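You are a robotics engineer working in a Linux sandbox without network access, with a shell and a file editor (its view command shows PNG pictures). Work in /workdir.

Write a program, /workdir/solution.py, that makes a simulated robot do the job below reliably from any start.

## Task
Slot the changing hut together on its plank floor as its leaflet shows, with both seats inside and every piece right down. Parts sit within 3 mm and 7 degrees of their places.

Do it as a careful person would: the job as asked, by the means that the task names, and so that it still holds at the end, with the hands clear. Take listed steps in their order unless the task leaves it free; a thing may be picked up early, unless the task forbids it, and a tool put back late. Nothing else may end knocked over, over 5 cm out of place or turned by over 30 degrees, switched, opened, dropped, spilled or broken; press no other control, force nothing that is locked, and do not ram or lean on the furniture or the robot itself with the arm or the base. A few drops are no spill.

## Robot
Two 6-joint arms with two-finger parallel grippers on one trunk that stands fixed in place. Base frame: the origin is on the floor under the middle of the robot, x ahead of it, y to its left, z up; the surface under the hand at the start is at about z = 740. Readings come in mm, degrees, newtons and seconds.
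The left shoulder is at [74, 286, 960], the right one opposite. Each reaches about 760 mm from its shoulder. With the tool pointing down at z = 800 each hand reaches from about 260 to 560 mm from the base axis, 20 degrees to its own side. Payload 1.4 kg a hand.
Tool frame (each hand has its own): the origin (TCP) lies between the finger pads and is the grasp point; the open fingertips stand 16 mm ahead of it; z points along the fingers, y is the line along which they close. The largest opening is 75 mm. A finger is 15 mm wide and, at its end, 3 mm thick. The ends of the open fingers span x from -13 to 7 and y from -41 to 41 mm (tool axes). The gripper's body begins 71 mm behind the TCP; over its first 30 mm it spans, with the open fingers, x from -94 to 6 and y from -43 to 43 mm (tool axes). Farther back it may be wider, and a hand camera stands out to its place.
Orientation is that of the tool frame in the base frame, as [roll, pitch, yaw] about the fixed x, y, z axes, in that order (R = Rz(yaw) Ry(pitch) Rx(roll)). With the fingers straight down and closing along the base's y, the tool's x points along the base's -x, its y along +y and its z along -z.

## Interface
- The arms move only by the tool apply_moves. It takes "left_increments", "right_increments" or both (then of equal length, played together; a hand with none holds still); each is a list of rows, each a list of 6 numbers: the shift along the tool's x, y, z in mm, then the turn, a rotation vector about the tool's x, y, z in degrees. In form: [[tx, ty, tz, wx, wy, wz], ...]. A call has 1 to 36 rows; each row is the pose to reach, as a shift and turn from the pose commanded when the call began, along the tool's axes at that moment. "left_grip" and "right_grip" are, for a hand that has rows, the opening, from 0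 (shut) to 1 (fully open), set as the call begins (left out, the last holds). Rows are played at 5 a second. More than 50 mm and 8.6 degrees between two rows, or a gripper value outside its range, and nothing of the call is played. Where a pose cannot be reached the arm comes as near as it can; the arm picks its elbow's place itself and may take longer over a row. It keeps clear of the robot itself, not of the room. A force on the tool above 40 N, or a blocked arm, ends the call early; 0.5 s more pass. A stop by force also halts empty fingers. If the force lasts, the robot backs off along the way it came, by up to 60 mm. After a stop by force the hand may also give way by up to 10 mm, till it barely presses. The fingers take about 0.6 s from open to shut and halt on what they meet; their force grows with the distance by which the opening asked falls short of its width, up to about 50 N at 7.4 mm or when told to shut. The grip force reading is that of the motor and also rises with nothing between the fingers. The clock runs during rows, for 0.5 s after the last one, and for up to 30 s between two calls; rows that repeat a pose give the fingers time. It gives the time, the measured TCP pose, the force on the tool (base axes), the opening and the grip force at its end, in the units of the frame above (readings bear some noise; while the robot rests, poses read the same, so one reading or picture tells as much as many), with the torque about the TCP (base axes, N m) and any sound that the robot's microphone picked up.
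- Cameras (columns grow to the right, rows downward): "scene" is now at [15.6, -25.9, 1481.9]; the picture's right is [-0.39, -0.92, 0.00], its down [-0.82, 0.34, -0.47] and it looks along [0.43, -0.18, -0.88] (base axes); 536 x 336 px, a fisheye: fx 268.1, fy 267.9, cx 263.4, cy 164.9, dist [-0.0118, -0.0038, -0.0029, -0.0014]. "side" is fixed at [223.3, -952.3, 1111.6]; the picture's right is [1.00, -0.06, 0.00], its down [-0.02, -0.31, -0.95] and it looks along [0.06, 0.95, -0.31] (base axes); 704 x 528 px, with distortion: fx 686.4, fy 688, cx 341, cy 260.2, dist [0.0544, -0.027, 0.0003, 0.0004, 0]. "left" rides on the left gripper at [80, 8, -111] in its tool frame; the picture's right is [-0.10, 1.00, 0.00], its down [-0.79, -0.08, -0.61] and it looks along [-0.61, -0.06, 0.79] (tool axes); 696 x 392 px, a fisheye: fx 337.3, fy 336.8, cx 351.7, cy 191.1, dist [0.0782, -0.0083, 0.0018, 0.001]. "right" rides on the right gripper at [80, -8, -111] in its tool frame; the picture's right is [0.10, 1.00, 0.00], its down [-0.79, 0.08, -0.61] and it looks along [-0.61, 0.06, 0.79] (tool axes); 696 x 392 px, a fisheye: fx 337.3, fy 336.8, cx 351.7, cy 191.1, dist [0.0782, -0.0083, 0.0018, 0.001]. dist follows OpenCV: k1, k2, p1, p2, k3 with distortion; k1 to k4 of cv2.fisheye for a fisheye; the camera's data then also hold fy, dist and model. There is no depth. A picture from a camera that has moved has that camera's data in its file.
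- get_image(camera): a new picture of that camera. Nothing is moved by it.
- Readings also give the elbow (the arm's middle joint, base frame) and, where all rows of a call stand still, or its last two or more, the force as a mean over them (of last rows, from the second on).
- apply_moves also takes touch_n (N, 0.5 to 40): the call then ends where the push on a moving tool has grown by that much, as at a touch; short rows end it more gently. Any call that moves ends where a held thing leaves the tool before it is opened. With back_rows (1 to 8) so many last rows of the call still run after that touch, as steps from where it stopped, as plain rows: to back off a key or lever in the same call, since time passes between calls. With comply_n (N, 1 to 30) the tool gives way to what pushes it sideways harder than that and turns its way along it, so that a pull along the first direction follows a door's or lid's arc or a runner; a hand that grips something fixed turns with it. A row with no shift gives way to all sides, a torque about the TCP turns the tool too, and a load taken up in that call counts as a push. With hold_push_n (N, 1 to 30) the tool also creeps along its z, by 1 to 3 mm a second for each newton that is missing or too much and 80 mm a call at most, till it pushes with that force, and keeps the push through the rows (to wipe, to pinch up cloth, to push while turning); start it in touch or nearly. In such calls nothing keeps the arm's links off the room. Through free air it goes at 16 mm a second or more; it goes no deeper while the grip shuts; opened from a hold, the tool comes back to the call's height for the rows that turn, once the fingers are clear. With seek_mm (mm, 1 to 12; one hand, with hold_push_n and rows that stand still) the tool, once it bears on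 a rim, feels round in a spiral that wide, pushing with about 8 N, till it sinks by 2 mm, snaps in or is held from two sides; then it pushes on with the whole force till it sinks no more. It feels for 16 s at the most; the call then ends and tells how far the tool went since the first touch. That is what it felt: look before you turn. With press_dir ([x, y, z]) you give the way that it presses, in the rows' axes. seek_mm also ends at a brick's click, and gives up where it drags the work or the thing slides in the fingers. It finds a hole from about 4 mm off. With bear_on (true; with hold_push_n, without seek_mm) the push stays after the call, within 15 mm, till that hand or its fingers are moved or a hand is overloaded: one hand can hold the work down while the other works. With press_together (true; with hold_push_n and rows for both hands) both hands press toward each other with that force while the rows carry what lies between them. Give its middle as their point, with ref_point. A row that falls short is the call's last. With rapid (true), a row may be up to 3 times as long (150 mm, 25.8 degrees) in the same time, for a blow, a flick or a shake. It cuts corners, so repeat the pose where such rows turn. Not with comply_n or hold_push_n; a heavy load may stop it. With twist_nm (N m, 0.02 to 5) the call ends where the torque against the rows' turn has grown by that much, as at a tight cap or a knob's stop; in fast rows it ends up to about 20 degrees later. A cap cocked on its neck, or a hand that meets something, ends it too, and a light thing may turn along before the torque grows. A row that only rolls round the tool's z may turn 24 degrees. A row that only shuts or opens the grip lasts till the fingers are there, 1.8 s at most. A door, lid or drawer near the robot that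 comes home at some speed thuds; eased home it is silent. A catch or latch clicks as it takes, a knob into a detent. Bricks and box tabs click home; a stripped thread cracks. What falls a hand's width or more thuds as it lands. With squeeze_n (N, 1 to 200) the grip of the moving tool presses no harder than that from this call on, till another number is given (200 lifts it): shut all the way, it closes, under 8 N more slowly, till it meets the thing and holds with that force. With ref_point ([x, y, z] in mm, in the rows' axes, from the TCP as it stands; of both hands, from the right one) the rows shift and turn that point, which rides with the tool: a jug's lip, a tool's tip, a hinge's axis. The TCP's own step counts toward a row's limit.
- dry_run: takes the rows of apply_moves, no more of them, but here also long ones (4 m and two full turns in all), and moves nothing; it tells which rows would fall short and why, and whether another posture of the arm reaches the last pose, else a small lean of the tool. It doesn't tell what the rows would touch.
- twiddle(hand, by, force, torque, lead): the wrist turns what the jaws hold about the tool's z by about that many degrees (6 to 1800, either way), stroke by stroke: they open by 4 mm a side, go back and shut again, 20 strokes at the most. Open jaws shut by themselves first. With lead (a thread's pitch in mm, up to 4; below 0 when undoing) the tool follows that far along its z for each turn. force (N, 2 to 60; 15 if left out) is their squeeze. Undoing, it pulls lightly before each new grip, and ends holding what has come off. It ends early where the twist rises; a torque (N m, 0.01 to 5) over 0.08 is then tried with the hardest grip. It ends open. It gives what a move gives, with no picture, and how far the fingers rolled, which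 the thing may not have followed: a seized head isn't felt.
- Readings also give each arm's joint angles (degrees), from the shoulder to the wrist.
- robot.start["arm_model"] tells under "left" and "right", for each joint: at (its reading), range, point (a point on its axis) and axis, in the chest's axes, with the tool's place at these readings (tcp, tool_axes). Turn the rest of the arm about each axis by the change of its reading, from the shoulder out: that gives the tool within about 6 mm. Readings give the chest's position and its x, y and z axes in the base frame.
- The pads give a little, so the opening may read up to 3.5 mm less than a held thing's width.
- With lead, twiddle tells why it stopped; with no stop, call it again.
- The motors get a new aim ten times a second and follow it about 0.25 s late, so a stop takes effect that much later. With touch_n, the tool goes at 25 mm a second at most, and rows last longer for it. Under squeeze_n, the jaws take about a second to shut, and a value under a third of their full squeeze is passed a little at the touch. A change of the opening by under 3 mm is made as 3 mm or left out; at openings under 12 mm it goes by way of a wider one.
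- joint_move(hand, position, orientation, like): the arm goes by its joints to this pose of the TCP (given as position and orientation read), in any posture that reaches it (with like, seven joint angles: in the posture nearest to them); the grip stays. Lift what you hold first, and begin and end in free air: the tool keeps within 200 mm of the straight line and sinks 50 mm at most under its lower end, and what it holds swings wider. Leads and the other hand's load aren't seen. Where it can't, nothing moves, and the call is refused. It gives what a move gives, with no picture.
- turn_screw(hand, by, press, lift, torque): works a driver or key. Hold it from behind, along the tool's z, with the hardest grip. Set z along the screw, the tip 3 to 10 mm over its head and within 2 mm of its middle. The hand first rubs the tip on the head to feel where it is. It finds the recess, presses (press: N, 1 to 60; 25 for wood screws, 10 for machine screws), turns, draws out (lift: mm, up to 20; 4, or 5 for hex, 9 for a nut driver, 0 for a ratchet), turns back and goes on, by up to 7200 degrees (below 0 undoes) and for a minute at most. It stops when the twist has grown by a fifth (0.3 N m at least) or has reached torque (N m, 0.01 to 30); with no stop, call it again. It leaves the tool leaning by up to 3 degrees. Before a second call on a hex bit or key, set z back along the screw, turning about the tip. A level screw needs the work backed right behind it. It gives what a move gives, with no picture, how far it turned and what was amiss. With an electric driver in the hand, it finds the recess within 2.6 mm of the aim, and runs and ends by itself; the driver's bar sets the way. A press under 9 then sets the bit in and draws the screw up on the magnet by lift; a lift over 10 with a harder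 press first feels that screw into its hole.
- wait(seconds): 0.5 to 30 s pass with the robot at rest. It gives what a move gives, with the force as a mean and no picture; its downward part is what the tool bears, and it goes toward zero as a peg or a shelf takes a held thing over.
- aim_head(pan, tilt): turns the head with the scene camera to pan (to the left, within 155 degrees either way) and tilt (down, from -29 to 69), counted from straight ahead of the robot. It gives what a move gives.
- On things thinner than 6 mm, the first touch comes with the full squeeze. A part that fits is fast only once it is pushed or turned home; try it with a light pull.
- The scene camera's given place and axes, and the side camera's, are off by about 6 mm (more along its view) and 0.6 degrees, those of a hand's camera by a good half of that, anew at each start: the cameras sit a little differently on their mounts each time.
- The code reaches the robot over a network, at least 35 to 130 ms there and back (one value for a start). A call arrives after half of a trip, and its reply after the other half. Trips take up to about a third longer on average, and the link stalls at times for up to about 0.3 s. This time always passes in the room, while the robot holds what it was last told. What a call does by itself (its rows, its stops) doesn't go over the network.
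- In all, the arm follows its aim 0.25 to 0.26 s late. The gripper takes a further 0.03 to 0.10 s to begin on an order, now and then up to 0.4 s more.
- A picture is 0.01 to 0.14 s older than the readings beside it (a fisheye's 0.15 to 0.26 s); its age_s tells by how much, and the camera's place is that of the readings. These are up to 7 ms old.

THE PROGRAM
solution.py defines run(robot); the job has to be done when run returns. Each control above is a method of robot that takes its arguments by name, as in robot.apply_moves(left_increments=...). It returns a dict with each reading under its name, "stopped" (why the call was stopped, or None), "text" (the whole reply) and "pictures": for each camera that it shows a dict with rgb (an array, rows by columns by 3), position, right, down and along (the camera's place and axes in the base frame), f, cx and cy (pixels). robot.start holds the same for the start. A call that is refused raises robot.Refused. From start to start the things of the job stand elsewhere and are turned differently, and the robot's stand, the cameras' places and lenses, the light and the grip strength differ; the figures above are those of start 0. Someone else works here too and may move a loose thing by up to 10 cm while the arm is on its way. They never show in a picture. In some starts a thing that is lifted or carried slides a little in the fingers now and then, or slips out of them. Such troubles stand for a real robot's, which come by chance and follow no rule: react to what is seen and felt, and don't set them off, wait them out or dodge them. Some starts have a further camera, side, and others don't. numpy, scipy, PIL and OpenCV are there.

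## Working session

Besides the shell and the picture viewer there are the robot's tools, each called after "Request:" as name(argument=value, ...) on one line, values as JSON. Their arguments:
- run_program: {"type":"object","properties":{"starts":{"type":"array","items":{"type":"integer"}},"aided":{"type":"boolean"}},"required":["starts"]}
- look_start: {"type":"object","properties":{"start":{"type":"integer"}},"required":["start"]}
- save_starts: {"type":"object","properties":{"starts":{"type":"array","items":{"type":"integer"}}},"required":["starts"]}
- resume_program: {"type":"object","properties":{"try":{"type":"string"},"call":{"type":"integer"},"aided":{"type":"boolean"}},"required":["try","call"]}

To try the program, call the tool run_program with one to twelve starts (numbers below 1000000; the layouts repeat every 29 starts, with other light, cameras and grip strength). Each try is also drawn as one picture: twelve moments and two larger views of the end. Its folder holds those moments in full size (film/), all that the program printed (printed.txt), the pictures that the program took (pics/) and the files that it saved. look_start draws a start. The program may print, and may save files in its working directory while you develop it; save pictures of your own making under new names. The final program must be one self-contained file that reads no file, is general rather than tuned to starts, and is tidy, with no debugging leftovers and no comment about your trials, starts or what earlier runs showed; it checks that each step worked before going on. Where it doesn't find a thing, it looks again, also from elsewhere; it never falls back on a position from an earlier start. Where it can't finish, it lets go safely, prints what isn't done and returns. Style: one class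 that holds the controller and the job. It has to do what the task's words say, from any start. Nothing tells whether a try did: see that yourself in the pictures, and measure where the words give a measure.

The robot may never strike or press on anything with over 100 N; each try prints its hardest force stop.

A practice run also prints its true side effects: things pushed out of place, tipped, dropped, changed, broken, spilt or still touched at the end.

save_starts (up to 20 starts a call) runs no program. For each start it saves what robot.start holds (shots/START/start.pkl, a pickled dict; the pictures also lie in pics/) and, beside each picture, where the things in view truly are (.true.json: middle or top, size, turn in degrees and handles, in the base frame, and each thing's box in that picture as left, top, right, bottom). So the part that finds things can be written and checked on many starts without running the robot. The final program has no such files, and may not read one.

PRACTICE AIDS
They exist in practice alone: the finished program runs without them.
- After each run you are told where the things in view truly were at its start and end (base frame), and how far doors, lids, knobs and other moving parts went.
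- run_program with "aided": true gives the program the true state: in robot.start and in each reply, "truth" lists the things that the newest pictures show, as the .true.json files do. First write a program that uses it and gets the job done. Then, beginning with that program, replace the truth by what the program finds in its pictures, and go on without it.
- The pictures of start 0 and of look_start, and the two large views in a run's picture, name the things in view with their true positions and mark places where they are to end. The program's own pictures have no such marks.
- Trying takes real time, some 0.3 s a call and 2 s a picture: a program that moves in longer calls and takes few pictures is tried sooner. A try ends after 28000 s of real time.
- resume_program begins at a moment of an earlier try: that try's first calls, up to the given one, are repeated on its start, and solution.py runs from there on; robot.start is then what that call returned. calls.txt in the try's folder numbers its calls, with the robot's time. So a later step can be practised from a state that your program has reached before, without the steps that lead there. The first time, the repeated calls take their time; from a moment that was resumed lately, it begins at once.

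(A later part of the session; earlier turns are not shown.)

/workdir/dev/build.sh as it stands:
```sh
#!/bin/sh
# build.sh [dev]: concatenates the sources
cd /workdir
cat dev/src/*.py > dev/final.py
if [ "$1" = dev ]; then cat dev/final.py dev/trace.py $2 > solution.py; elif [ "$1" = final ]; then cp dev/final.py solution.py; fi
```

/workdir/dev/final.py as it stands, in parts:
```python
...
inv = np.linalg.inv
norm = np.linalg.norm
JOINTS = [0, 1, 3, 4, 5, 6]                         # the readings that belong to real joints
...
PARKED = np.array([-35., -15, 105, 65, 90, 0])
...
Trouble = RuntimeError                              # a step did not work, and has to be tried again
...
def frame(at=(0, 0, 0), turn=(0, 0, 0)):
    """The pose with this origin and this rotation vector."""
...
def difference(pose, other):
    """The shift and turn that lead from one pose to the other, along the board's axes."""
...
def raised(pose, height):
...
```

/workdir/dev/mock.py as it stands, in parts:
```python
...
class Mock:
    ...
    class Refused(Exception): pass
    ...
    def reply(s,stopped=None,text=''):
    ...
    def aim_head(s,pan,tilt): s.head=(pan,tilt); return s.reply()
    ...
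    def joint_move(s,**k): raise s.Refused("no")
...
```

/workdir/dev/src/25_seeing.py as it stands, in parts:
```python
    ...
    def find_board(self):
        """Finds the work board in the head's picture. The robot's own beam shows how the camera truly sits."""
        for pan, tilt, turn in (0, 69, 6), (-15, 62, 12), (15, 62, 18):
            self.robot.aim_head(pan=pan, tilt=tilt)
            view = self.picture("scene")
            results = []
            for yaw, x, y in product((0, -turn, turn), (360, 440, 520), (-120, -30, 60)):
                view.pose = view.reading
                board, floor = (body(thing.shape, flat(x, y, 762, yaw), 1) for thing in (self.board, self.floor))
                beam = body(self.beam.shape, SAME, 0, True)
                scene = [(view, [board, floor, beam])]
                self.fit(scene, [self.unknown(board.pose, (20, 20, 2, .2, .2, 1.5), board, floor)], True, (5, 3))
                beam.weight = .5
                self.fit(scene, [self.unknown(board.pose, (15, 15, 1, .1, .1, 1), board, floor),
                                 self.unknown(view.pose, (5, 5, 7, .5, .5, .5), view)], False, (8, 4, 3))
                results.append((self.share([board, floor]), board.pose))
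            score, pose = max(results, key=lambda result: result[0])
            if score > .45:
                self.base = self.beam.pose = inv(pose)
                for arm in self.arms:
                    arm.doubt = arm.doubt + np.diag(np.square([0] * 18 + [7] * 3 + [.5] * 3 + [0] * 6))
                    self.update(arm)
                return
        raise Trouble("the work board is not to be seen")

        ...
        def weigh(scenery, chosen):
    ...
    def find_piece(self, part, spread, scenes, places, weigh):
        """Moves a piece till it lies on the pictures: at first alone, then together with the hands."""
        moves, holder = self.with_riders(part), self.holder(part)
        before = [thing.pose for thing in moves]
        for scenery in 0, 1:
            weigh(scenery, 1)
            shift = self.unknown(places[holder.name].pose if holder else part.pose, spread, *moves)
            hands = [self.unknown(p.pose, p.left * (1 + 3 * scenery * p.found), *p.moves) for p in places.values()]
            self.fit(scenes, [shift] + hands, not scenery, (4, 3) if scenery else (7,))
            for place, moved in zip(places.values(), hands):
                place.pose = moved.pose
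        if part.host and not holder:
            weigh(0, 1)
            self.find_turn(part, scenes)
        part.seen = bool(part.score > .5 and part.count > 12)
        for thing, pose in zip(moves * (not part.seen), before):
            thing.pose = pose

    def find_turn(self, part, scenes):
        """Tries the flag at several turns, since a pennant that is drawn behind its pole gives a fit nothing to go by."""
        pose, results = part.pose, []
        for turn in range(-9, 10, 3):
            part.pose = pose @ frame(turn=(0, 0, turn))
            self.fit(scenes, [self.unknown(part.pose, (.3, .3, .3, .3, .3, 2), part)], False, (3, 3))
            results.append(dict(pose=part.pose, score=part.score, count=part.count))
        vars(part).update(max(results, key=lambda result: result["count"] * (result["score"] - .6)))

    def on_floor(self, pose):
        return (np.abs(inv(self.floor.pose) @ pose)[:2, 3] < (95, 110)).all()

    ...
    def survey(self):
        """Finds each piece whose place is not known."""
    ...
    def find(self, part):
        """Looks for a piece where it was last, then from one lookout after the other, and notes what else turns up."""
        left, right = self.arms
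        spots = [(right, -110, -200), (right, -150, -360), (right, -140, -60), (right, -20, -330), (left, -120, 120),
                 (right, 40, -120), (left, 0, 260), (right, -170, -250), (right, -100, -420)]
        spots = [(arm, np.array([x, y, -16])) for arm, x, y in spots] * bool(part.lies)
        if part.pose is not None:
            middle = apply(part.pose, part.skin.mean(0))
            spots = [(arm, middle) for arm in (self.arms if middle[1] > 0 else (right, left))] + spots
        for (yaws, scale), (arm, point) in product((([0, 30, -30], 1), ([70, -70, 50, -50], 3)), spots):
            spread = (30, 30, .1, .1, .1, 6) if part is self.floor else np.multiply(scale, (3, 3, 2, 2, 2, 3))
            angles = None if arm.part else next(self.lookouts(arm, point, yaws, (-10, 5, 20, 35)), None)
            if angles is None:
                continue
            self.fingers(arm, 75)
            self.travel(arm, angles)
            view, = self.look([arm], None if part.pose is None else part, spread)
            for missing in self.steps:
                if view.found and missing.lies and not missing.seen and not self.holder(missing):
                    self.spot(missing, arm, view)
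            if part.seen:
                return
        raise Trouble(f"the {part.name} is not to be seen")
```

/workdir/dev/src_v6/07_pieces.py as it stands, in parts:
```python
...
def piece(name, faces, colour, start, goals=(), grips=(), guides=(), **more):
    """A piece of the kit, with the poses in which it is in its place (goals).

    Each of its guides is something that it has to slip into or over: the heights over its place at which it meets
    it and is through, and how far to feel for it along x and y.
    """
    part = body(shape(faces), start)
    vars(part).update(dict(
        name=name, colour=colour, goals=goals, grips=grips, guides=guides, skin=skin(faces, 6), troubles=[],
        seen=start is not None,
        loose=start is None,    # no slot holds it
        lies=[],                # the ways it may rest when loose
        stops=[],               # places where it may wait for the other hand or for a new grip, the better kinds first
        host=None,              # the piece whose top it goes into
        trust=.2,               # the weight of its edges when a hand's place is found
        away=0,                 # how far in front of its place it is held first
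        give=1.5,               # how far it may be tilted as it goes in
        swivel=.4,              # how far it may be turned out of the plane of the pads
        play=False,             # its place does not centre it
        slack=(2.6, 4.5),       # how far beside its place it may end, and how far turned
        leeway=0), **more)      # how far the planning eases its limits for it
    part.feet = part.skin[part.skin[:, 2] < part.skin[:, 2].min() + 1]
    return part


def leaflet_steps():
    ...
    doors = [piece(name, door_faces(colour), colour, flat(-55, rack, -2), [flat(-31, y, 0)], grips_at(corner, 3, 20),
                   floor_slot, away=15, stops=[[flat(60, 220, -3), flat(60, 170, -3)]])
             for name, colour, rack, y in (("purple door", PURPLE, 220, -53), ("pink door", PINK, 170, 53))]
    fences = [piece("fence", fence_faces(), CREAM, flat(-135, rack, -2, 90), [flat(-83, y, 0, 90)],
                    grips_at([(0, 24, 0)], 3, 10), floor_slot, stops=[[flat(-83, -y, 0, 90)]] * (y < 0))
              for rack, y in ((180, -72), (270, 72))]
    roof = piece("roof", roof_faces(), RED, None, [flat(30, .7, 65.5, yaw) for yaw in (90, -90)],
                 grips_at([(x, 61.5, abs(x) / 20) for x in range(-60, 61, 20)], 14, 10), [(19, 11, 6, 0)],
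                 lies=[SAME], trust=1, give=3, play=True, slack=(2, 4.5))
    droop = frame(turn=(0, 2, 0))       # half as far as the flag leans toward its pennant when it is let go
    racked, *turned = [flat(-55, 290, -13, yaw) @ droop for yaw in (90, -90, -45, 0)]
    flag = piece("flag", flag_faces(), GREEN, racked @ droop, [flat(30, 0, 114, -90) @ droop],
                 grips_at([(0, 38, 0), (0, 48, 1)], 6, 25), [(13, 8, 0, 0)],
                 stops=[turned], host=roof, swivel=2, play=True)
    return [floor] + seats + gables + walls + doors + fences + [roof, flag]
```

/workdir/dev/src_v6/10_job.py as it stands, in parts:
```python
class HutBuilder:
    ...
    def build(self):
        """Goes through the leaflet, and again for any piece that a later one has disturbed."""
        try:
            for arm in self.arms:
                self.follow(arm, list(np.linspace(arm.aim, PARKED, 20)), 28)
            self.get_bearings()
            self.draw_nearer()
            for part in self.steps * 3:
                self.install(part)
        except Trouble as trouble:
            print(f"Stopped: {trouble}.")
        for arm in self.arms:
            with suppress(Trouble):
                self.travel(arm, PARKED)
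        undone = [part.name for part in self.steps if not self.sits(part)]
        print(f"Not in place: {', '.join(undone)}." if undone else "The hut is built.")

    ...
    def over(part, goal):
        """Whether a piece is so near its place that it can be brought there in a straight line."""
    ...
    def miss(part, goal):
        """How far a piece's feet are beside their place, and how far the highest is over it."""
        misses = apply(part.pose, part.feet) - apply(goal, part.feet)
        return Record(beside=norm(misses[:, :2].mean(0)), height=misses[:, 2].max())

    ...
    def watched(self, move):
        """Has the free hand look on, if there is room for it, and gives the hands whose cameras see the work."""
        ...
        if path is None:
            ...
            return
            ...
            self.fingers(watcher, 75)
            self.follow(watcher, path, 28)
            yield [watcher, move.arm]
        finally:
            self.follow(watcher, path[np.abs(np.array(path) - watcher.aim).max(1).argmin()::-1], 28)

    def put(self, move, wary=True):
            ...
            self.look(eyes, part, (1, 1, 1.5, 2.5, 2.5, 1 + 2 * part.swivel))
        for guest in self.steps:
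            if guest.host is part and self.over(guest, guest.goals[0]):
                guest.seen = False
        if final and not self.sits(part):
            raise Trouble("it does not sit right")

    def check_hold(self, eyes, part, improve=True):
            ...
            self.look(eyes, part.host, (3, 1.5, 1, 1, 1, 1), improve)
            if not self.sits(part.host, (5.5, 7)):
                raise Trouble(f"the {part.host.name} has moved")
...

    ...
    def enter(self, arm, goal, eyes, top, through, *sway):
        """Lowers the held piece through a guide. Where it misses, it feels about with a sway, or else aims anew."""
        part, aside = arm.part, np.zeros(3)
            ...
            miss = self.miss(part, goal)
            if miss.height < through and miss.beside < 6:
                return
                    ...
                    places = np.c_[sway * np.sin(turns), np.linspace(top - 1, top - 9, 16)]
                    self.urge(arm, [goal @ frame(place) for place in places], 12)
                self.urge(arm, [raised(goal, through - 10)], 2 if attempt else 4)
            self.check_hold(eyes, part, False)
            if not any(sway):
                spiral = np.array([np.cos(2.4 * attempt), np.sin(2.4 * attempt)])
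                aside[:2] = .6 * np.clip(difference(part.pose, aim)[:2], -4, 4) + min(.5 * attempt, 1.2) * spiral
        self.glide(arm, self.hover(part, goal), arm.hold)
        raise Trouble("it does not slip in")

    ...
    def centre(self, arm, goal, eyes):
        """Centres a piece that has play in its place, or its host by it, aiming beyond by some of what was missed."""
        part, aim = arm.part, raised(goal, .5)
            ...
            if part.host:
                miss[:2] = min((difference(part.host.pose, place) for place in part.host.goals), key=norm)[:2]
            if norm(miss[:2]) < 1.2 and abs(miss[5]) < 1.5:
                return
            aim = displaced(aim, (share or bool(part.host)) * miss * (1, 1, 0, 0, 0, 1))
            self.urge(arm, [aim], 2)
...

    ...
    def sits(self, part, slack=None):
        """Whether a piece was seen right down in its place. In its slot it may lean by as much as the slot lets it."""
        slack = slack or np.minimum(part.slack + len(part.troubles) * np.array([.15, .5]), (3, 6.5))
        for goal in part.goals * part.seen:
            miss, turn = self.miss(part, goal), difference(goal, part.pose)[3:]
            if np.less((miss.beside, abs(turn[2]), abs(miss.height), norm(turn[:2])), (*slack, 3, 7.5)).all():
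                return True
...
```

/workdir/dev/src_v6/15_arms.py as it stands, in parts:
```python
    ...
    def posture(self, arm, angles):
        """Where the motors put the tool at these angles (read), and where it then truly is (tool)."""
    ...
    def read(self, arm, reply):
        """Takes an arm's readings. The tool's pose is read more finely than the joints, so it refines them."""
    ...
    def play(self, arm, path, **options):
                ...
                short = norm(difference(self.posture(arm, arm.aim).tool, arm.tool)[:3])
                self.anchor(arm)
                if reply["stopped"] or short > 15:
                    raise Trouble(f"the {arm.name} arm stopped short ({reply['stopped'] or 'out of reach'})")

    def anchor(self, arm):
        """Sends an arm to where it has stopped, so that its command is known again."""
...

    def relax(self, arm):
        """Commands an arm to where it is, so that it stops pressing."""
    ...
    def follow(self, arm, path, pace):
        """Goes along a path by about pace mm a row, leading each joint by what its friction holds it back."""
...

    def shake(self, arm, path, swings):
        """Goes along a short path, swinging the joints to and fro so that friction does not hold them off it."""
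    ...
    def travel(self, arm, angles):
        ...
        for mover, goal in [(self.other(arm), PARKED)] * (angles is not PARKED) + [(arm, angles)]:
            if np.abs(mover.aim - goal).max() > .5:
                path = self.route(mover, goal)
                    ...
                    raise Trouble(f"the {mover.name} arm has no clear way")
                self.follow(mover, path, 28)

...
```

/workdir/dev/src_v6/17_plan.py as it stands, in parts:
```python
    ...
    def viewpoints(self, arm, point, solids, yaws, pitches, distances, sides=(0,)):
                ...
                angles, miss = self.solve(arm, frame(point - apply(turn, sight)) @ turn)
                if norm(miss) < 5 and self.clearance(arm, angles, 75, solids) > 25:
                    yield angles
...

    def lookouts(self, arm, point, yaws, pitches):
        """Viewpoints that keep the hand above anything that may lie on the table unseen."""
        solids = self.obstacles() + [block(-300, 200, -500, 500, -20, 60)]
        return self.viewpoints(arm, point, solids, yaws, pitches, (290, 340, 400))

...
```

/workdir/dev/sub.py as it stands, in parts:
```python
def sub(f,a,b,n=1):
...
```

```bash
cd /workdir; python3 - <<'E'
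import sys,re; sys.path.insert(0,'dev')
from sub import sub
sub('25_seeing.py','''        if part.host and not holder:
            weigh(0, 1)
            self.find_turn(part, scenes)
''','')
s=open('dev/src/25_seeing.py').read(); i=s.index('    def find_turn'); j=s.index('    def on_floor'); open('dev/src/25_seeing.py','w').write(s[:i]+s[j:])
sub('07_pieces.py','stops=[turned], host=roof, swivel=2, play=True)','stops=[turned], host=roof, play=True, slack=(2.6, 3.2))')
# the flag is looked at from above
sub('10_job.py','''        for guest in self.steps:
            if guest.host is part and self.over(guest, guest.goals[0]):
                guest.seen = False
''','''        for flag in self.steps:
            if flag.host and (flag is part or flag.host is part and self.over(flag, flag.goals[0])):
                flag.seen = False       # its turn only shows from above
        self.survey()
''')
sub('17_plan.py','''    def lookouts(self, arm, point, yaws, pitches):''','''    def lookouts(self, arm, point, yaws, pitches, distance=290):''')
sub('17_plan.py','''(290, 340, 400))''','''np.add(distance, (0, 50, 110)))''')
sub('25_seeing.py','''            angles = None if arm.part else next(self.lookouts(arm, point, yaws, (-10, 5, 20, 35)), None)
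            if angles is None:
''','''            angles = next(self.lookouts(arm, point, yaws, (-10, 5, 20, 35), 220 if part.host else 290), None)
            if angles is None or arm.part:
''')
sub('17_plan.py','''if norm(miss) < 5 and self.clearance''','''if norm(miss) < 5 and angles[2] > 42 and self.clearance''')
# anchoring
sub('15_arms.py','''                self.anchor(arm)
''','''                self.anchor()
''')
s=open('dev/src/15_arms.py').read(); i=s.index('    def anchor'); j=s.index('    def relax')
open('dev/src/15_arms.py','w').write(s[:i]+'''    def anchor(self):
        """Sends both arms to where they are, so that their commands are known again."""
        for arm in self.arms:
            arm.aim = arm.angles
            pose, like = inv(self.base) @ self.posture(arm, arm.aim).read, np.zeros(7)
            like[JOINTS] = arm.aim
            with suppress(self.robot.Refused):
                self.robot.joint_move(hand=arm.name, position=pose[:3, 3].tolist(), like=like.tolist(),
                                      orientation=Rotation.from_matrix(pose[:3, :3]).as_euler("xyz", True).tolist())

'''+s[j:])
sub('15_arms.py','''    def shake(self''','''    def hurry(self, arm, path):
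        """Follows a path through free air, and makes sure that the arm has got to its end."""
        self.follow(arm, path, 28)
        if np.abs(arm.aim - arm.angles).max() > 4:
            self.anchor()
            raise Trouble(f"the {arm.name} arm did not get where it was sent")

    def shake(self''')
sub('15_arms.py','''                self.follow(mover, path, 28)''','''                self.hurry(mover, path)''')
sub('15_arms.py','''.max() > .5:''','''.max() > 2:''')
sub('10_job.py','''self.follow(arm, list(np.linspace(arm.aim, PARKED, 20)), 28)''','''self.hurry(arm, list(np.linspace(arm.aim, PARKED, 20)))''')
sub('10_job.py','''self.follow(watcher, path, 28)''','''self.hurry(watcher, path)''')
sub('10_job.py','''self.follow(watcher, path[np.abs(np.array(path) - watcher.aim).max(1).argmin()::-1], 28)''','''self.hurry(watcher, path[np.abs(np.array(path) - watcher.aim).max(1).argmin()::-1])''')
sub('25_seeing.py','''            self.robot.aim_head(pan=pan, tilt=tilt)
''','''            self.robot.aim_head(pan=pan, tilt=tilt)
            self.anchor()
''')
# centring, bias feedback
sub('10_job.py','''            if norm(miss[:2]) < 1.2 and abs(miss[5]) < 1.5:''','''            if abs(miss[1]) < 1.1 and abs(miss[5]) < 1.5:''')
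sub('10_job.py','''miss * (1, 1, 0, 0, 0, 1))''','''miss * (0, 1, 0, 0, 0, 1))''')
sub('10_job.py','''miss[:2] = min((difference(part.host.pose, place) for place in part.host.goals), key=norm)[:2]''','''miss[1] = min((difference(part.host.pose, place) for place in part.host.goals), key=norm)[1]''')
sub('10_job.py','''"""Centres a piece that has play in its place, or its host by it, aiming beyond by some of what was missed."""''','''"""Centres a piece that has play along the ridge, or its host by it, aiming beyond by some of what was missed."""''')
sub('10_job.py','''        return Record(beside=norm(misses[:, :2].mean(0)), height''','''        return Record(beside=norm(misses[:, :2].mean(0) * (.6 if part.play else 1, 1)), height''')
sub('10_job.py','''            if not any(sway):
                spiral = np.array([np.cos(2.4 * attempt), np.sin(2.4 * attempt)])
                aside[:2] = .6 * np.clip(difference(part.pose, aim)[:2], -4, 4) + min(.5 * attempt, 1.2) * spiral
''','''            spiral = np.array([np.cos(2.4 * attempt), np.sin(2.4 * attempt)])
            aside[:2] = .6 * np.clip(difference(part.pose, aim)[:2], -4, 4) + min(.5 * attempt, 1.2) * spiral
''')
sub('10_job.py','''[goal @ frame(place) for place in places]''','''[aim @ frame(place) for place in places]''')
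sub('10_job.py','''[raised(goal, through - 10)]''','''[raised(aim, through - 10)]''')
sub('10_job.py','''Where it misses, it feels about with a sway, or else aims anew.''','''Where it misses, it aims anew and may feel about with a sway.''')
E
grep -n "anchor\|swivel" dev/src/*.py dev/mock.py dev/trace.py
```

```text
dev/src/07_pieces.py:35:        swivel=.4,              # how far it may be turned out of the plane of the pads
dev/src/07_pieces.py:51:                   [(11, 7.5, 3, 3)], lies=[SAME] + tipped, swivel=2.5,
dev/src/10_job.py:147:        spread = (3, 3, 1.5, 1, 1, 3) if part.loose else (.3, .3, .3, 1.5, part.swivel, part.swivel)
dev/src/10_job.py:236:            self.look(eyes, part, (1, 1, 1.5, 2.5, 2.5, 1 + 2 * part.swivel))
dev/src/10_job.py:251:            swivel = part.swivel * (scale if part.lies else 1)
dev/src/10_job.py:252:            self.look(eyes, part, (3 * scale, max(.5, swivel / 3), 3 * scale, swivel, 2.5 * scale, swivel), improve)
dev/src/15_arms.py:113:                self.anchor()
dev/src/15_arms.py:117:    def anchor(self):
dev/src/15_arms.py:153:            self.anchor()
dev/src/25_seeing.py:10:            self.anchor()
```

```bash
cd /workdir; python3 - <<'E'
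import sys,re; sys.path.insert(0,'dev')
from sub import sub
sub('10_job.py','''Record(beside=norm(misses[:, :2].mean(0) * (.6 if part.play else 1, 1)), height''','''Record(beside=misses[:, :2].mean(0), height''')
sub('10_job.py','miss.height < through and miss.beside < 6','miss.height < through and norm(miss.beside) < 6')
sub('10_job.py','self.sits(part.host, (5.5, 7))','self.sits(part.host, (5.5, 5.5, 7))')
sub('10_job.py','''np.array([.15, .5]), (3, 6.5))''','''np.array([.15, .15, .5]), (3.3, 3, 6.5))''')
sub('10_job.py','''np.less((miss.beside, abs(turn[2]), abs(miss.height), norm(turn[:2])), (*slack, 3, 7.5)).all():''','''max(norm(miss.beside / slack[:2]), abs(turn[2]) / slack[2], abs(miss.height) / 3, norm(turn[:2]) / 7.5) < 1:''')
sub('07_pieces.py','''        slack=(2.6, 4.5),       # how far beside its place it may end, and how far turned''','''        slack=(2.6, 2.6, 4.5),  # how far off its place it may end along x and y, and how far turned''')
sub('07_pieces.py','slack=(2, 4.5))','slack=(2.9, 2, 4.5))')
sub('07_pieces.py','slack=(2.6, 3.2))','slack=(2.6, 2.6, 3.2))')
E
dev/build.sh dev; grep -n "beside" dev/src/*.py; cat dev/mockall.sh; grep -n "def " dev/mock.py; time dev/mockall.sh 21 22 2>&1 | tail -30
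```

```text
dev/src/10_job.py:197:        """How far a piece's feet are beside their place, and how far the highest is over it."""
dev/src/10_job.py:199:        return Record(beside=misses[:, :2].mean(0), height=misses[:, 2].max())
dev/src/10_job.py:270:            if miss.height < through and norm(miss.beside) < 6:
dev/src/10_job.py:343:            if max(norm(miss.beside / slack[:2]), abs(turn[2]) / slack[2], abs(miss.height) / 3, norm(turn[:2]) / 7.5) < 1:
#!/bin/sh
# mockall.sh N...: mock runs, two at a time
cd /workdir
echo "$@" | tr ' ' '\n' | xargs -P2 -I{} sh -c 'timeout 900 python3 dev/mock.py {} > /tmp/mock_{}.out 2>&1'
for n in "$@"; do echo "$n: $(grep -v 'free release' /tmp/mock_$n.out | tail -4 | tr '\n' ' ' | cut -c1-330) hits $(grep -c HIT /tmp/mock/$n/trace.txt)"; done
8:def layout(n):
27:    def __init__(s,n):
43:    def reply(s,stopped=None,text=''):
49:    def aim_head(s,pan,tilt): s.head=(pan,tilt); return s.reply()
50:    def wait(s,seconds): return s.reply()
51:    def joint_move(s,**k): raise s.Refused("no")
52:    def apply_moves(s,**kw):
97:    def get_image(s,camera):
21: The hut is built. ['21'] sim 750 real 226 pics 116 []  hits 3
22: The gable: it does not sit right. The gable: it does not sit right. Not in place: seat. ['22'] sim 1088 real 280 pics 165 ['seat']  hits 4
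real	4m40.869s
user	8m21.134s
sys	0m1.700s
```

```bash
cd /workdir; grep -v 'free release' /tmp/mock_22.out | tail; grep -E "PLAN|DONE|TROUBLE|FIND|HIT|spot" /tmp/mock/22/trace.txt | cut -c1-200 | head -70
```

```text
The seat: it does not sit right.
The seat: it does not sit right.
The seat: it does not sit right.
The seat: it does not sit right.
FAILED seat
The gable: it does not sit right.
The gable: it does not sit right.
Not in place: seat.
['22'] sim 1088 real 280 pics 165 ['seat']
[   20|  14] FIND seat
[   25|  20]   spot seat [-170.0 -104.0  -15.8   -0.0    0.0  104.0]
[   25|  23]   spot seat [-157.0 -220.0  -15.9   -0.0   -0.0   58.0]
[   25|  24]   spot roof [ -38.1 -245.0  -16.4    0.0    0.0   90.0]
[   25|  27] PLAN c14 seat right final=True cost 1.3 w20 from [-170.0 -104.0   18.2] y104 p-10 r-0 to [50.0 35.0 23.0] y-90 p-10 r0 (2.7s)
[   80|  36] TROUBLE The seat: it does not sit right.
[   80|  39] PLAN c40 seat right final=True cost 1.7 w20 from [50.4 30.9 33.8] y90 p35 r-0 to [50.0 35.0 23.0] y90 p35 r0 (2.5s)
[  128|  48] FIND seat
[  141|  49] TROUBLE The seat: it does not sit right.
[  141|  51] PLAN c69 seat right final=True cost 2.0 w20 from [54.6 31.8 31.0] y91 p40 r-2 to [50.0 35.0 23.0] y90 p40 r-0 (2.4s)
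[  191|  60] FIND seat
[  204|  62] TROUBLE The seat: it does not sit right.
[  204|  64] PLAN c98 seat right final=True cost 1.7 w20 from [54.7 31.3 30.8] y-90 p-15 r2 to [50.0 35.0 23.0] y-90 p-15 r0 (2.4s)
[  258|  73] TROUBLE The seat: it does not sit right.
[  258|  76] PLAN c123 seat right final=True cost 0.7 w20 from [-157.0 -219.9   18.1] y58 p-0 r-0 to [ 50.0 -35.1  23.0] y-90 p-0 r0 (3.1s)
[  315|  84] DONE seat 57 floor [ 0.0 -0.0  0.0  0.0  0.0  0.0]
[  315|  86] PLAN c148 gable right final=True cost 2.7 w3 from [ 60.0 170.0  88.0] y0 p50 r0 to [ 30.0 -70.0  90.0] y0 p50 r-0 (1.9s)
[  366|  94] TROUBLE The gable: it does not sit right.
[  366|  95] PLAN c173 gable right final=True cost 0.3 w3 from [ 30.5 -74.3  90.0] y-0 p15 r0 to [ 30.0 -70.0  90.0] y0 p15 r-0 (1.1s)
[  401| 101] TROUBLE The gable: it does not sit right.
[  401| 102] PLAN c192 gable right final=True cost 0.0 w3 from [ 30.7 -76.1  90.0] y-0 p10 r0 to [ 30.0 -70.0  90.0] y0 p10 r-0 (1.2s)
[  441| 110] DONE gable 126 floor [ 0.0 -0.0  0.0  0.0  0.0  0.0]
[  441| 111] PLAN c216 gable left final=True cost 2.3 w3 from [ 60.0 220.0  88.0] y0 p45 r0 to [30.0 -0.0 90.0] y0 p45 r-0 (1.1s)
[  492| 119] DONE gable 51 floor [0.0 0.0 0.0 0.0 0.0 0.0]
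[  492| 120] PLAN c242 gable left final=True cost 1.3 w3 from [ 60.0 270.0  88.0] y0 p30 r0 to [30.0 70.0 90.0] y0 p30 r-0 (1.2s)
[  539| 128] DONE gable 47 floor [-0.0  0.1  0.0  0.0  0.0 -0.0]
[  539| 170] PLAN c267 plain wall right final=True cost 2.9 w3 from [ 115.0 -205.0   53.0] y90 p30 r0 to [70.0 40.1 66.0] y90 p30 r-0 (41.7s)
[  616| 180] DONE plain wall 76 floor [ 0.0  0.0  0.0  0.0  0.0 -0.0]
[  616| 190] PLAN c303 doorway wall right final=True cost 1.9 w3 from [  68.0 -215.0   53.0] y90 p20 r0 to [-10.0  30.0  66.0] y90 p20 r-0 (10.2s)
[  680| 202] DONE doorway wall 65 floor [-0.0  0.1  0.0  0.0  0.0 -0.0]
[  680| 205] PLAN c336 purple door right final=True cost 2.5 w3 from [-66.0 220.0  50.0] y0 p45 r0 to [-42.0 -52.9  52.0] y-0 p45 r0 (3.2s)
[  737| 213] DONE purple door 57 floor [-0.1  0.1  0.0  0.0  0.0  0.0]
[  737| 216] PLAN c363 pink door left final=True cost 1.8 w3 from [-66.0 170.0  50.0] y0 p35 r0 to [-42.1  53.1  52.0] y0 p35 r-0 (3.1s)
[  788| 224] DONE pink door 52 floor [ 0.1  0.1  0.0  0.0  0.0 -0.0]
[  788| 225] PLAN c389 fence right final=True cost 0.3 w3 from [-135.0  180.0   22.0] y90 p15 r0 to [-83.0 -71.9  24.0] y90 p15 r-0 (0.6s)
[  804| 225]   mock: HIT right -1.5 [-115.2  178.4   -5.5] None
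[  845| 232] DONE fence 57 floor [-0.0  0.1  0.0  0.0  0.0 -0.0]
[  845| 233] PLAN c415 fence left final=True cost 0.0 w3 from [-135.0  270.0   22.0] y-90 p10 r0 to [-83.0  72.1  24.0] y-90 p10 r-0 (0.6s)
[  900| 241] DONE fence 55 floor [-0.1  0.2  0.0  0.0  0.0 -0.0]
[  900| 244] PLAN c441 roof right final=True cost 1.3 w14 from [ -38.0 -245.0   45.1] y-90 p-10 r-0 to [ 29.9   0.9 127.0] y-90 p-10 r0 (2.9s)
[  914| 244]   mock: HIT right -3.4 [ -17.9 -244.9   25.8] None
[  914| 244]   mock: HIT right -7.1 [ -18.1 -244.0   20.8] None
[  914| 244]   mock: HIT right -9.1 [ -18.4 -244.5   18.2] None
[  964| 253] DONE roof 65 floor [-0.0  0.1  0.0  0.0  0.0 -0.0]
[  964| 256] PLAN c473 flag left final=False cost 0.0 w6 from [-55.0 292.7  24.9] y90 p21 r0 to [-55.0 288.7  25.0] y-90 p23 r0 (2.5s)
[ 1019| 264] FIND flag
[ 1025| 267] PLAN c505 flag left final=True cost 2.0 w6 from [-54.9 292.7  24.9] y-91 p59 r1 to [ 29.9  -0.7 152.1] y-90 p53 r-0 (1.8s)
[ 1071| 279] FIND flag
[ 1083| 280] DONE flag 119 floor [-0.7 -0.2  0.0  0.0  0.0 -0.0]
```

```bash
cd /workdir; sed -n 1,110p dev/mock.py; awk '{t=substr($0,2,5)+0} t>=25&&t<=130' /tmp/mock/22/trace.txt | grep -v -E "opening|route|vantage" | sed -E 's/^\[ *([0-9]+)\|[ 0-9]*\]/\1/; s/  +/ /g; s/\[ /[/g; s/ F \[[^]]*\]//; s/-0\.0/0/g; s/\b0\.0\b/0/g; s/\b0\././g' | cut -c1-240
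```

```text
# mock.py N [Fx Fy]: runs the program against a simple stand-in for the simulator
import sys,os,json,glob,pickle
os.environ['OMP_NUM_THREADS']='1';os.environ['OPENBLAS_NUM_THREADS']='1'
n=int(sys.argv[1])
W={};exec(open('/workdir/dev/final.py').read(),W)
exec(open('/workdir/dev/final.py').read()+open('/workdir/dev/trace.py').read())
cv2.setNumThreads(1)
def layout(n):
    T={}
    for f in glob.glob(f'/workdir/shots/{n}/pics/*.true.json'):
        for t in list(json.load(open(f)).values())[0] if 'things' not in json.load(open(f)) else json.load(open(f))['things']: T[(t['name'],tuple(t['centre']))]=t
    d=list(T.values()); F=None
    for t in d:
        if t['name']=='plank floor': F=np.array(t['centre'][:2])
    for t in d:
        if F is None and t['name']=='hut work board': F=np.array(t['centre'][:2])+(20,0)
        if F is None and t['name']=='doorway wall': F=np.array(t['centre'][:2])+(-68,245)
    loose=[]
    for t in d:
        if t['name'] in('cabin seat','cabin roof'):
            c=np.array(t['centre'])-(*F,762); h=14 if 'seat' in t['name'] else 30.5
            loose.append((t['name'][6:],flat(*c,t['yaw'])@frame(turn=(t['tilt'],0,0))@frame((0,0,-h))))
    return F,loose
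class Mock:
    mock=True
    class Refused(Exception): pass
    def __init__(s,n):
        s.start=pickle.load(open(f'/workdir/shots/{n}/start.pkl','rb')); s.rng=np.random.default_rng(n)
        F,loose=layout(n)
        if len(sys.argv)>3: F=np.array([float(x) for x in sys.argv[2:4]])
        s.w=w=W['HutBuilder'](s); s.k=k=W['HutBuilder'](s); s.t=0
        w.base=w.beam.pose=flat(-F[0],-F[1],-762) if F[0]<500 else inv(flat(485,F[1]-1,762,-3.4)); k.base=np.eye(4)
        for a in k.arms: a.low=a.low-(3,3,14,2,3,3); a.high=a.high+(3,3,3,2,3,3); a.cmd=k.posture(a,a.angles).read
        for a in w.arms:
            a.errors[:6]=s.rng.normal(0,1.2,6); a.errors[6:12]=(0,.1,.1,.3,.3,0); a.mount=a.mount@frame(s.rng.normal(0,2.5,3),s.rng.normal(0,.2,3)); w.update(a)
        for p in w.parts:
            if p.pose is None:
                i=[i for i,l in enumerate(loose) if l[0]==p.name]
                p.pose=loose.pop(i[0])[1] if i else flat(-38,-245,-16,90) if p.name=='roof' else flat(-150,-120,-16,30)
                if p.name=='seat': p.pose=raised(p.pose,w.ground(*p.pose[:2,3])-apply(p.pose,p.skin)[:,2].min())
        s.homes=[(p.name.split()[-1],q) for p in w.steps for q in p.goals[:1]+([p.pose] if not p.loose else [])]
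        s.head=(0,69); s.worst={}
    def reply(s,stopped=None,text=''):
        r=dict(stopped=stopped,text=text,time=s.t,pictures={})
        for a,b in zip(s.k.arms,s.w.arms):
            T=s.k.posture(a,b.angles).read; q=np.zeros(7); q[JOINTS]=b.angles
            r.update({a.name+'_position':T[:3,3].round(1),a.name+'_orientation':Rotation.from_matrix(T[:3,:3]).as_euler('xyz',degrees=True).round(1),a.name+'_joint angles':q.round(1),a.name+'_finger_gap':b.gap,a.name+'_wrist_force':[0,0,0]})
        return r
    def aim_head(s,pan,tilt): s.head=(pan,tilt); return s.reply()
    def wait(s,seconds): return s.reply()
    def joint_move(s,**k): raise s.Refused("no")
    def apply_moves(s,**kw):
        w=s.w; text=''
        for a,b in zip(s.k.arms,w.arms):
            rows=kw.get(a.name+'_increments')
            if rows is None: continue
            assert 1<=len(rows)<=36
            g=kw.get(a.name+'_grip')
            if g is not None:
                assert 0<=g<=1
                b.gap=75*g
                if b.part and g>0:
                    p=b.part; b.part=None
                    near=[q for nm,q in s.homes if nm==p.name.split()[-1] and norm((q[:3,3]-p.pose[:3,3])*(1,1,.4))<4]
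                    if near: p.pose=min((near[0]@flat(0,0,0,t) for t in(0,180)),key=lambda q:norm(difference(q,p.pose)))
                    else:
                        yaw=np.degrees(np.arctan2(p.pose[1,0],p.pose[0,0])); lie=max(p.lies or [SAME],key=lambda l:l[2,:3]@p.pose[2,:3])
                        print('  mock: free release',p.name,six(p.pose)); p.pose=flat(*p.pose[:2,3],w.ground(*p.pose[:2,3]),yaw)@lie
                if g==0 and b.part: b.gap=b.was
                elif g==0:
                    for p in w.steps:
                        P=apply(inv(b.tool)@p.pose,p.skin); m=(P[:,2]<16)&(P[:,2]>-30)&(P[:,0]<6)&(P[:,0]>P[:,2]-22)&(np.abs(P[:,1])<b.was/2+1)
                        if m.sum()>2:
                            h=inv(b.tool)@p.pose; j=np.abs(h[1,:3]).argmax(); y=h[:3,j]*np.sign(h[1,j])
                            h=frame(turn=np.degrees(np.cross(y,(0,1,0))))@h; P=apply(h,p.skin); y0=(P[:,1].max()+P[:,1].min())/2 if p.name!='roof' else h[1,3]
                            b.hold=frame((0,-y0,0))@h; b.part=p; b.gap=(np.ptp(P[:,1]) if p.name!='roof' else 14)-.7
                b.was=b.gap
            c0=a.cmd; prev=np.eye(4)
            o=w.other(b); solids=[x for i,x in enumerate(w.obstacles(b.part)) if i not in(4,5)]+[x.shape.planes@inv(x.pose) for x in w.hand(o.tool,o.gap)]
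            for i,r in enumerate(rows):
                D=frame(r[:3],r[3:]); d=difference(prev,D); prev=D
                if norm(d[:3])>50 or norm(d[3:])>8.6: raise s.Refused(str(d))
                a.cmd=c0@D; a.angles,miss=s.k.solve(a,a.cmd,a.angles)
                if norm(miss)>2: text='hand out of reach'; print('  mock: out of reach',a.angles,miss)
                if i%2==0 and len(rows)>3 and not (b.part and norm(b.part.pose[:2,3]-_T.move.goal[:2,3])<25):
                    po=w.posture(b,a.angles); pts=apply(po.tool,np.vstack([x+(0,sd*b.gap/2,0) for sd,x in w.finger_skin.items()]+[w.palm_skin]))
                    if b.part and rows and norm(d[:3])>12: pts=np.vstack([pts,apply(po.tool@b.hold,b.part.skin)])
                    ds=w.distance(pts,solids)
                    if ds.min()<-1.4: _say('  mock: HIT',a.name,round(ds.min(),1),pts[ds.argmin()],b.part and b.part.name)
            b.angles=a.angles+s.rng.normal(0,.04,6); w.update(b)
            if b.part:
                p=b.part; near=[q for nm,q in s.homes if nm==p.name.split()[-1] and norm((q[:3,3]-p.pose[:3,3])*(1,1,.2))<3]
                dz=near[0][2,3]-p.pose[2,3] if near else w.ground(*p.pose[:2,3])-apply(p.pose,p.skin)[:,2].min() if p.lies else 0
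                if dz>0: b.angles=w.solve(b,raised(b.tool,dz),b.angles)[0]; w.update(b)
            s.t+=.2*len(rows)+.6
        return s.reply(None,text)
    def get_image(s,camera):
        w=s.w; P=dict(s.start['pictures'][camera])
        if camera=='scene':
            given=frame((15,0,1471),(0,0,s.head[0]))@frame(turn=(0,s.head[1],0))@np.array([[0,0,1,0],[-1,0,0,0],[0,-1,0,0],[0,0,0,1.]])
            pose=w.base@given@frame((3,-4,5),(.4,-.4,.3))
        else:
            b=w.arms[camera=='right']; pose=b.tool@b.mount; given=inv(w.base)@pose
        P.update(position=given[:3,3],right=given[:3,0],down=given[:3,1],along=given[:3,2])
        things=[w.board,w.beam]+w.parts+[x for a in w.arms for x in w.hand(a.tool,a.gap)]
        im=w.render(w.lens_of(camera,P),pose,[(x.shape,x.pose) for x in things])[0]
        P['rgb']=np.clip(cv2.GaussianBlur(im.astype('f4'),(0,0),.8)*.85+s.rng.normal(0,2,im.shape),0,255).astype('u1'); s.t+=.1
        return dict(pictures={camera:P},text='')
if __name__=='__main__':
    d='/tmp/mock/'+'_'.join(sys.argv[1:]); os.makedirs(d,exist_ok=True); os.chdir(d)
25 look#10 c14 r .97/431,1.00/547 [.9 .1 -1.1 0 -.1 .1]
25 spot seat [-170.0 -104.0 -15.8 0 0 104.0]
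25 spot seat [-157.0 -220.0 -15.9 0 0 58.0]
25 spot roof [-38.1 -245.0 -16.4 0 0 90.0]
25 PLAN c14 seat right final=True cost 1.3 w20 from [-170.0 -104.0 18.2] y104 p-10 r-0 to [50.0 35.0 23.0] y-90 p-10 r0 (2.7s)
31 look#13 c17 r 1.00/174,1.00/1513 [.8 2.0 .6 -.5 0 -.1] | 1.00/57 moved [0 0 0 0 .1 0] togoal [139.0 -219.9 -4.8 .1 0 -166.0]
34 glide c18 e127 off [-.1 -1.8 -.6]
36 glide c19 e129 off [.2 -1.8 -.3]
38 shut c20 gap 19.300000109617304
39 shut c21 gap 19.300000109617304
42 glide c23 e127 off [.1 -1.6 -.8] togoal [135.9 -221.0 21.9 .4 0 -166.0]
59 look#24 c29 l 1.00/218,1.00/735 [-2.5 .3 .3 -.3 -.5 .1] r 1.00/182,1.00/1630 [.9 -.1 -1.6 -.1 .1 -.1] | .99/90 inhand [-.6 0 .5 0 -.2 .1] togoal [1.0 .6 28.4 .2 -.1 -.1]
61 glide c30 e63 off [.4 -1.8 -.6] togoal [1.9 .4 25.4 0 -.1 0]
64 glide c31 e64 off [.4 -1.6 -1.2] togoal [1.7 .3 3.4 0 -.1 -.1]
69 shake c32 e65 off [.3 -1.6 2.5] togoal [1.7 .3 0 0 -.1 -.1]
69 look#28 c34 l 1.00/205,1.00/693 [0 0 0 0 0 0] r 1.00/165,.99/1767 [-.2 -.2 0 0 0 -.1] | 1.00/57 inhand [.1 0 -.1 -.1 -.1 -.1] togoal [1.8 .2 0 .1 -.3 .1]
74 glide c37 e61 off [.1 -1.6 -1.1]
74 look#32 c39 l .99/220,1.00/716 [0 0 0 0 0 0] r 1.00/153,1.00/1555 [.1 .4 0 0 0 0] | 1.00/113 moved [.3 -.1 11.3 .1 .3 -.1] togoal [4.1 .5 10.8 .2 -.1 -.2]
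80 TROUBLE The seat: it does not sit right.
80 PLAN c40 seat right final=True cost 1.7 w20 from [50.4 30.9 33.8] y90 p35 r-0 to [50.0 35.0 23.0] y90 p35 r0 (2.5s)
90 look#37 c44 r 1.00/302,.98/1168 [-.1 -.6 0 0 -.2 0] | 1.00/70 moved [-.2 0 .2 -.1 .1 -.1] togoal [4.1 .5 11.0 .1 0 -.2]
93 glide c45 e70 off [.2 -1.6 -.4]
96 glide c46 e70 off [.4 -1.5 -.7]
97 shut c47 gap 19.30000043196788
98 shut c48 gap 19.30000043196788
104 look#44 c52 l 1.00/445,1.00/476 [-.5 -.7 -.3 -.2 -.1 .1] r 1.00/245,1.00/1652 [.2 .1 -.1 0 0 0] | 1.00/91 inhand [.2 0 -.1 .2 .1 .2] togoal [4.5 .5 11.0 .2 0 -.5]
107 glide c54 e69 off [.7 -1.3 -.9] togoal [5.8 1.2 25.0 .2 -.2 -.6]
109 glide c55 e67 off [.4 -1.2 -.9] togoal [1.2 .4 25.1 .1 -.1 0]
112 glide c56 e69 off [.1 -1.3 -.9] togoal [1.4 .1 3.6 0 -.1 0]
117 shake c57 e69 off [.6 -1.6 2.4] togoal [1.6 .7 -.1 .1 -.1 -.1]
117 look#50 c59 l 1.00/446,1.00/470 [0 0 0 0 0 0] r 1.00/253,1.00/1702 [0 0 0 0 0 0] | 1.00/76 inhand [0 0 0 0 0 0] togoal [1.6 .7 0 .1 -.1 -.1]
123 glide c62 e70 off [.4 -1.9 -.7]
123 look#54 c64 l 1.00/446,1.00/467 [0 0 0 0 0 0] r 1.00/235,.96/1384 [0 -.1 .1 0 0 0] | .31/99 moved [0 0 0 0 0 0] togoal [2.7 1.1 -.5 .2 -.2 0]
128 FIND seat
```

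```bash
cd /workdir; python3 - <<'E'
s=open('dev/mock.py').read()
s=s.replace('''    def joint_move(s,**k): raise s.Refused("no")
''','''    def joint_move(s,hand,position,orientation,like):
        a=s.k.arms[hand=='right']; a.cmd=frame(position); a.cmd[:3,:3]=Rotation.from_euler('xyz',orientation,degrees=True).as_matrix(); return s.reply()
''')
open('dev/mock.py','w').write(s)
E
time dev/mockall.sh 22 13 2>&1 | tail; grep -A4 "FIND flag" /tmp/mock/22/trace.txt /tmp/mock/13/trace.txt | cut -c1-260
```

```text
22: The hut is built. ['22'] sim 799 real 224 pics 126 []  hits 3
13: The hut is built. ['13'] sim 759 real 276 pics 116 []  hits 4
/tmp/mock/22/trace.txt:[  729| 206] FIND flag
/tmp/mock/22/trace.txt-[  731| 207]   route left -> [-53.1 277.6 115.0] y0 p-10 r-0 top 115 (0.1s)
/tmp/mock/22/trace.txt-[  736| 207]   look#321 c369 l 1.00/262,0.99/404,R1.00/165 [-0.1 -0.0 -0.1  0.0  0.0 -0.0] | 1.00/34 moved [ 0.0  0.3 -0.0  0.1 -0.2 -0.3] togoal [-0.1  0.3 -0.0  0.2 -6.0 -0.1]
/tmp/mock/22/trace.txt-[  736| 209] PLAN c369 flag left final=True cost 2.0 w6 from [-54.8 292.7  24.9] y-91 p59 r0 to [ 30.0  -0.6 152.1] y-90 p53 r-0 (1.8s)
/tmp/mock/22/trace.txt-[  736| 209]     opening 42.0
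--
/tmp/mock/22/trace.txt:[  782| 223] FIND flag
/tmp/mock/22/trace.txt-[  783| 223]   route left -> [-190.3  544.4  296.4] y34 p30 r3 top 296 (0.1s)
/tmp/mock/22/trace.txt-[  789| 223]   route right -> [ -9.3   3.4 235.5] y-0 p20 r-0 top 277 (0.1s)
/tmp/mock/22/trace.txt-[  794| 223]   look#352 c408 r 1.00/573,0.00/0,R1.00/248 [ 0.5  0.2 -0.0  0.0 -0.1  0.0] | 1.00/46 moved [ 0.3 -0.2  0.1 -0.2 -0.2 -0.4] togoal [ 0.7 -0.2  0.1 -0.2  0.0 -0.0]
/tmp/mock/22/trace.txt-[  794| 223] DONE flag 119 floor [ 0.2 -0.3  0.0  0.0  0.0 -0.0]
--
/tmp/mock/13/trace.txt:[  742| 275] FIND flag
/tmp/mock/13/trace.txt-[  743| 275]   route left -> [-243.4  456.7  290.1] y37 p28 r1 top 296 (0.1s)
/tmp/mock/13/trace.txt-[  749| 275]   route right -> [-32.0  -3.7 224.0] y-0 p35 r0 top 275 (0.1s)
/tmp/mock/13/trace.txt-[  754| 275]   look#328 c380 r 1.00/281,0.00/0,R1.00/217 [-0.0 -0.0 -0.1  0.0 -0.0  0.0] | 1.00/59 moved [ 0.1 -0.3  0.1 -0.1 -0.1 -0.2] togoal [ 0.7 -0.2  0.1 -0.0 -0.1 -0.0]
/tmp/mock/13/trace.txt-[  754| 275] DONE flag 68 floor [-0.1 -0.2  0.0  0.0  0.0  0.0]
real	4m36.126s
user	8m14.978s
sys	0m1.675s
```

```bash
cd /workdir; rm -rf dev/src_v7; cp -r dev/src dev/src_v7; dev/build.sh dev; python3 -m py_compile solution.py && wc -l solution.py
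```

```text
1762 solution.py
```

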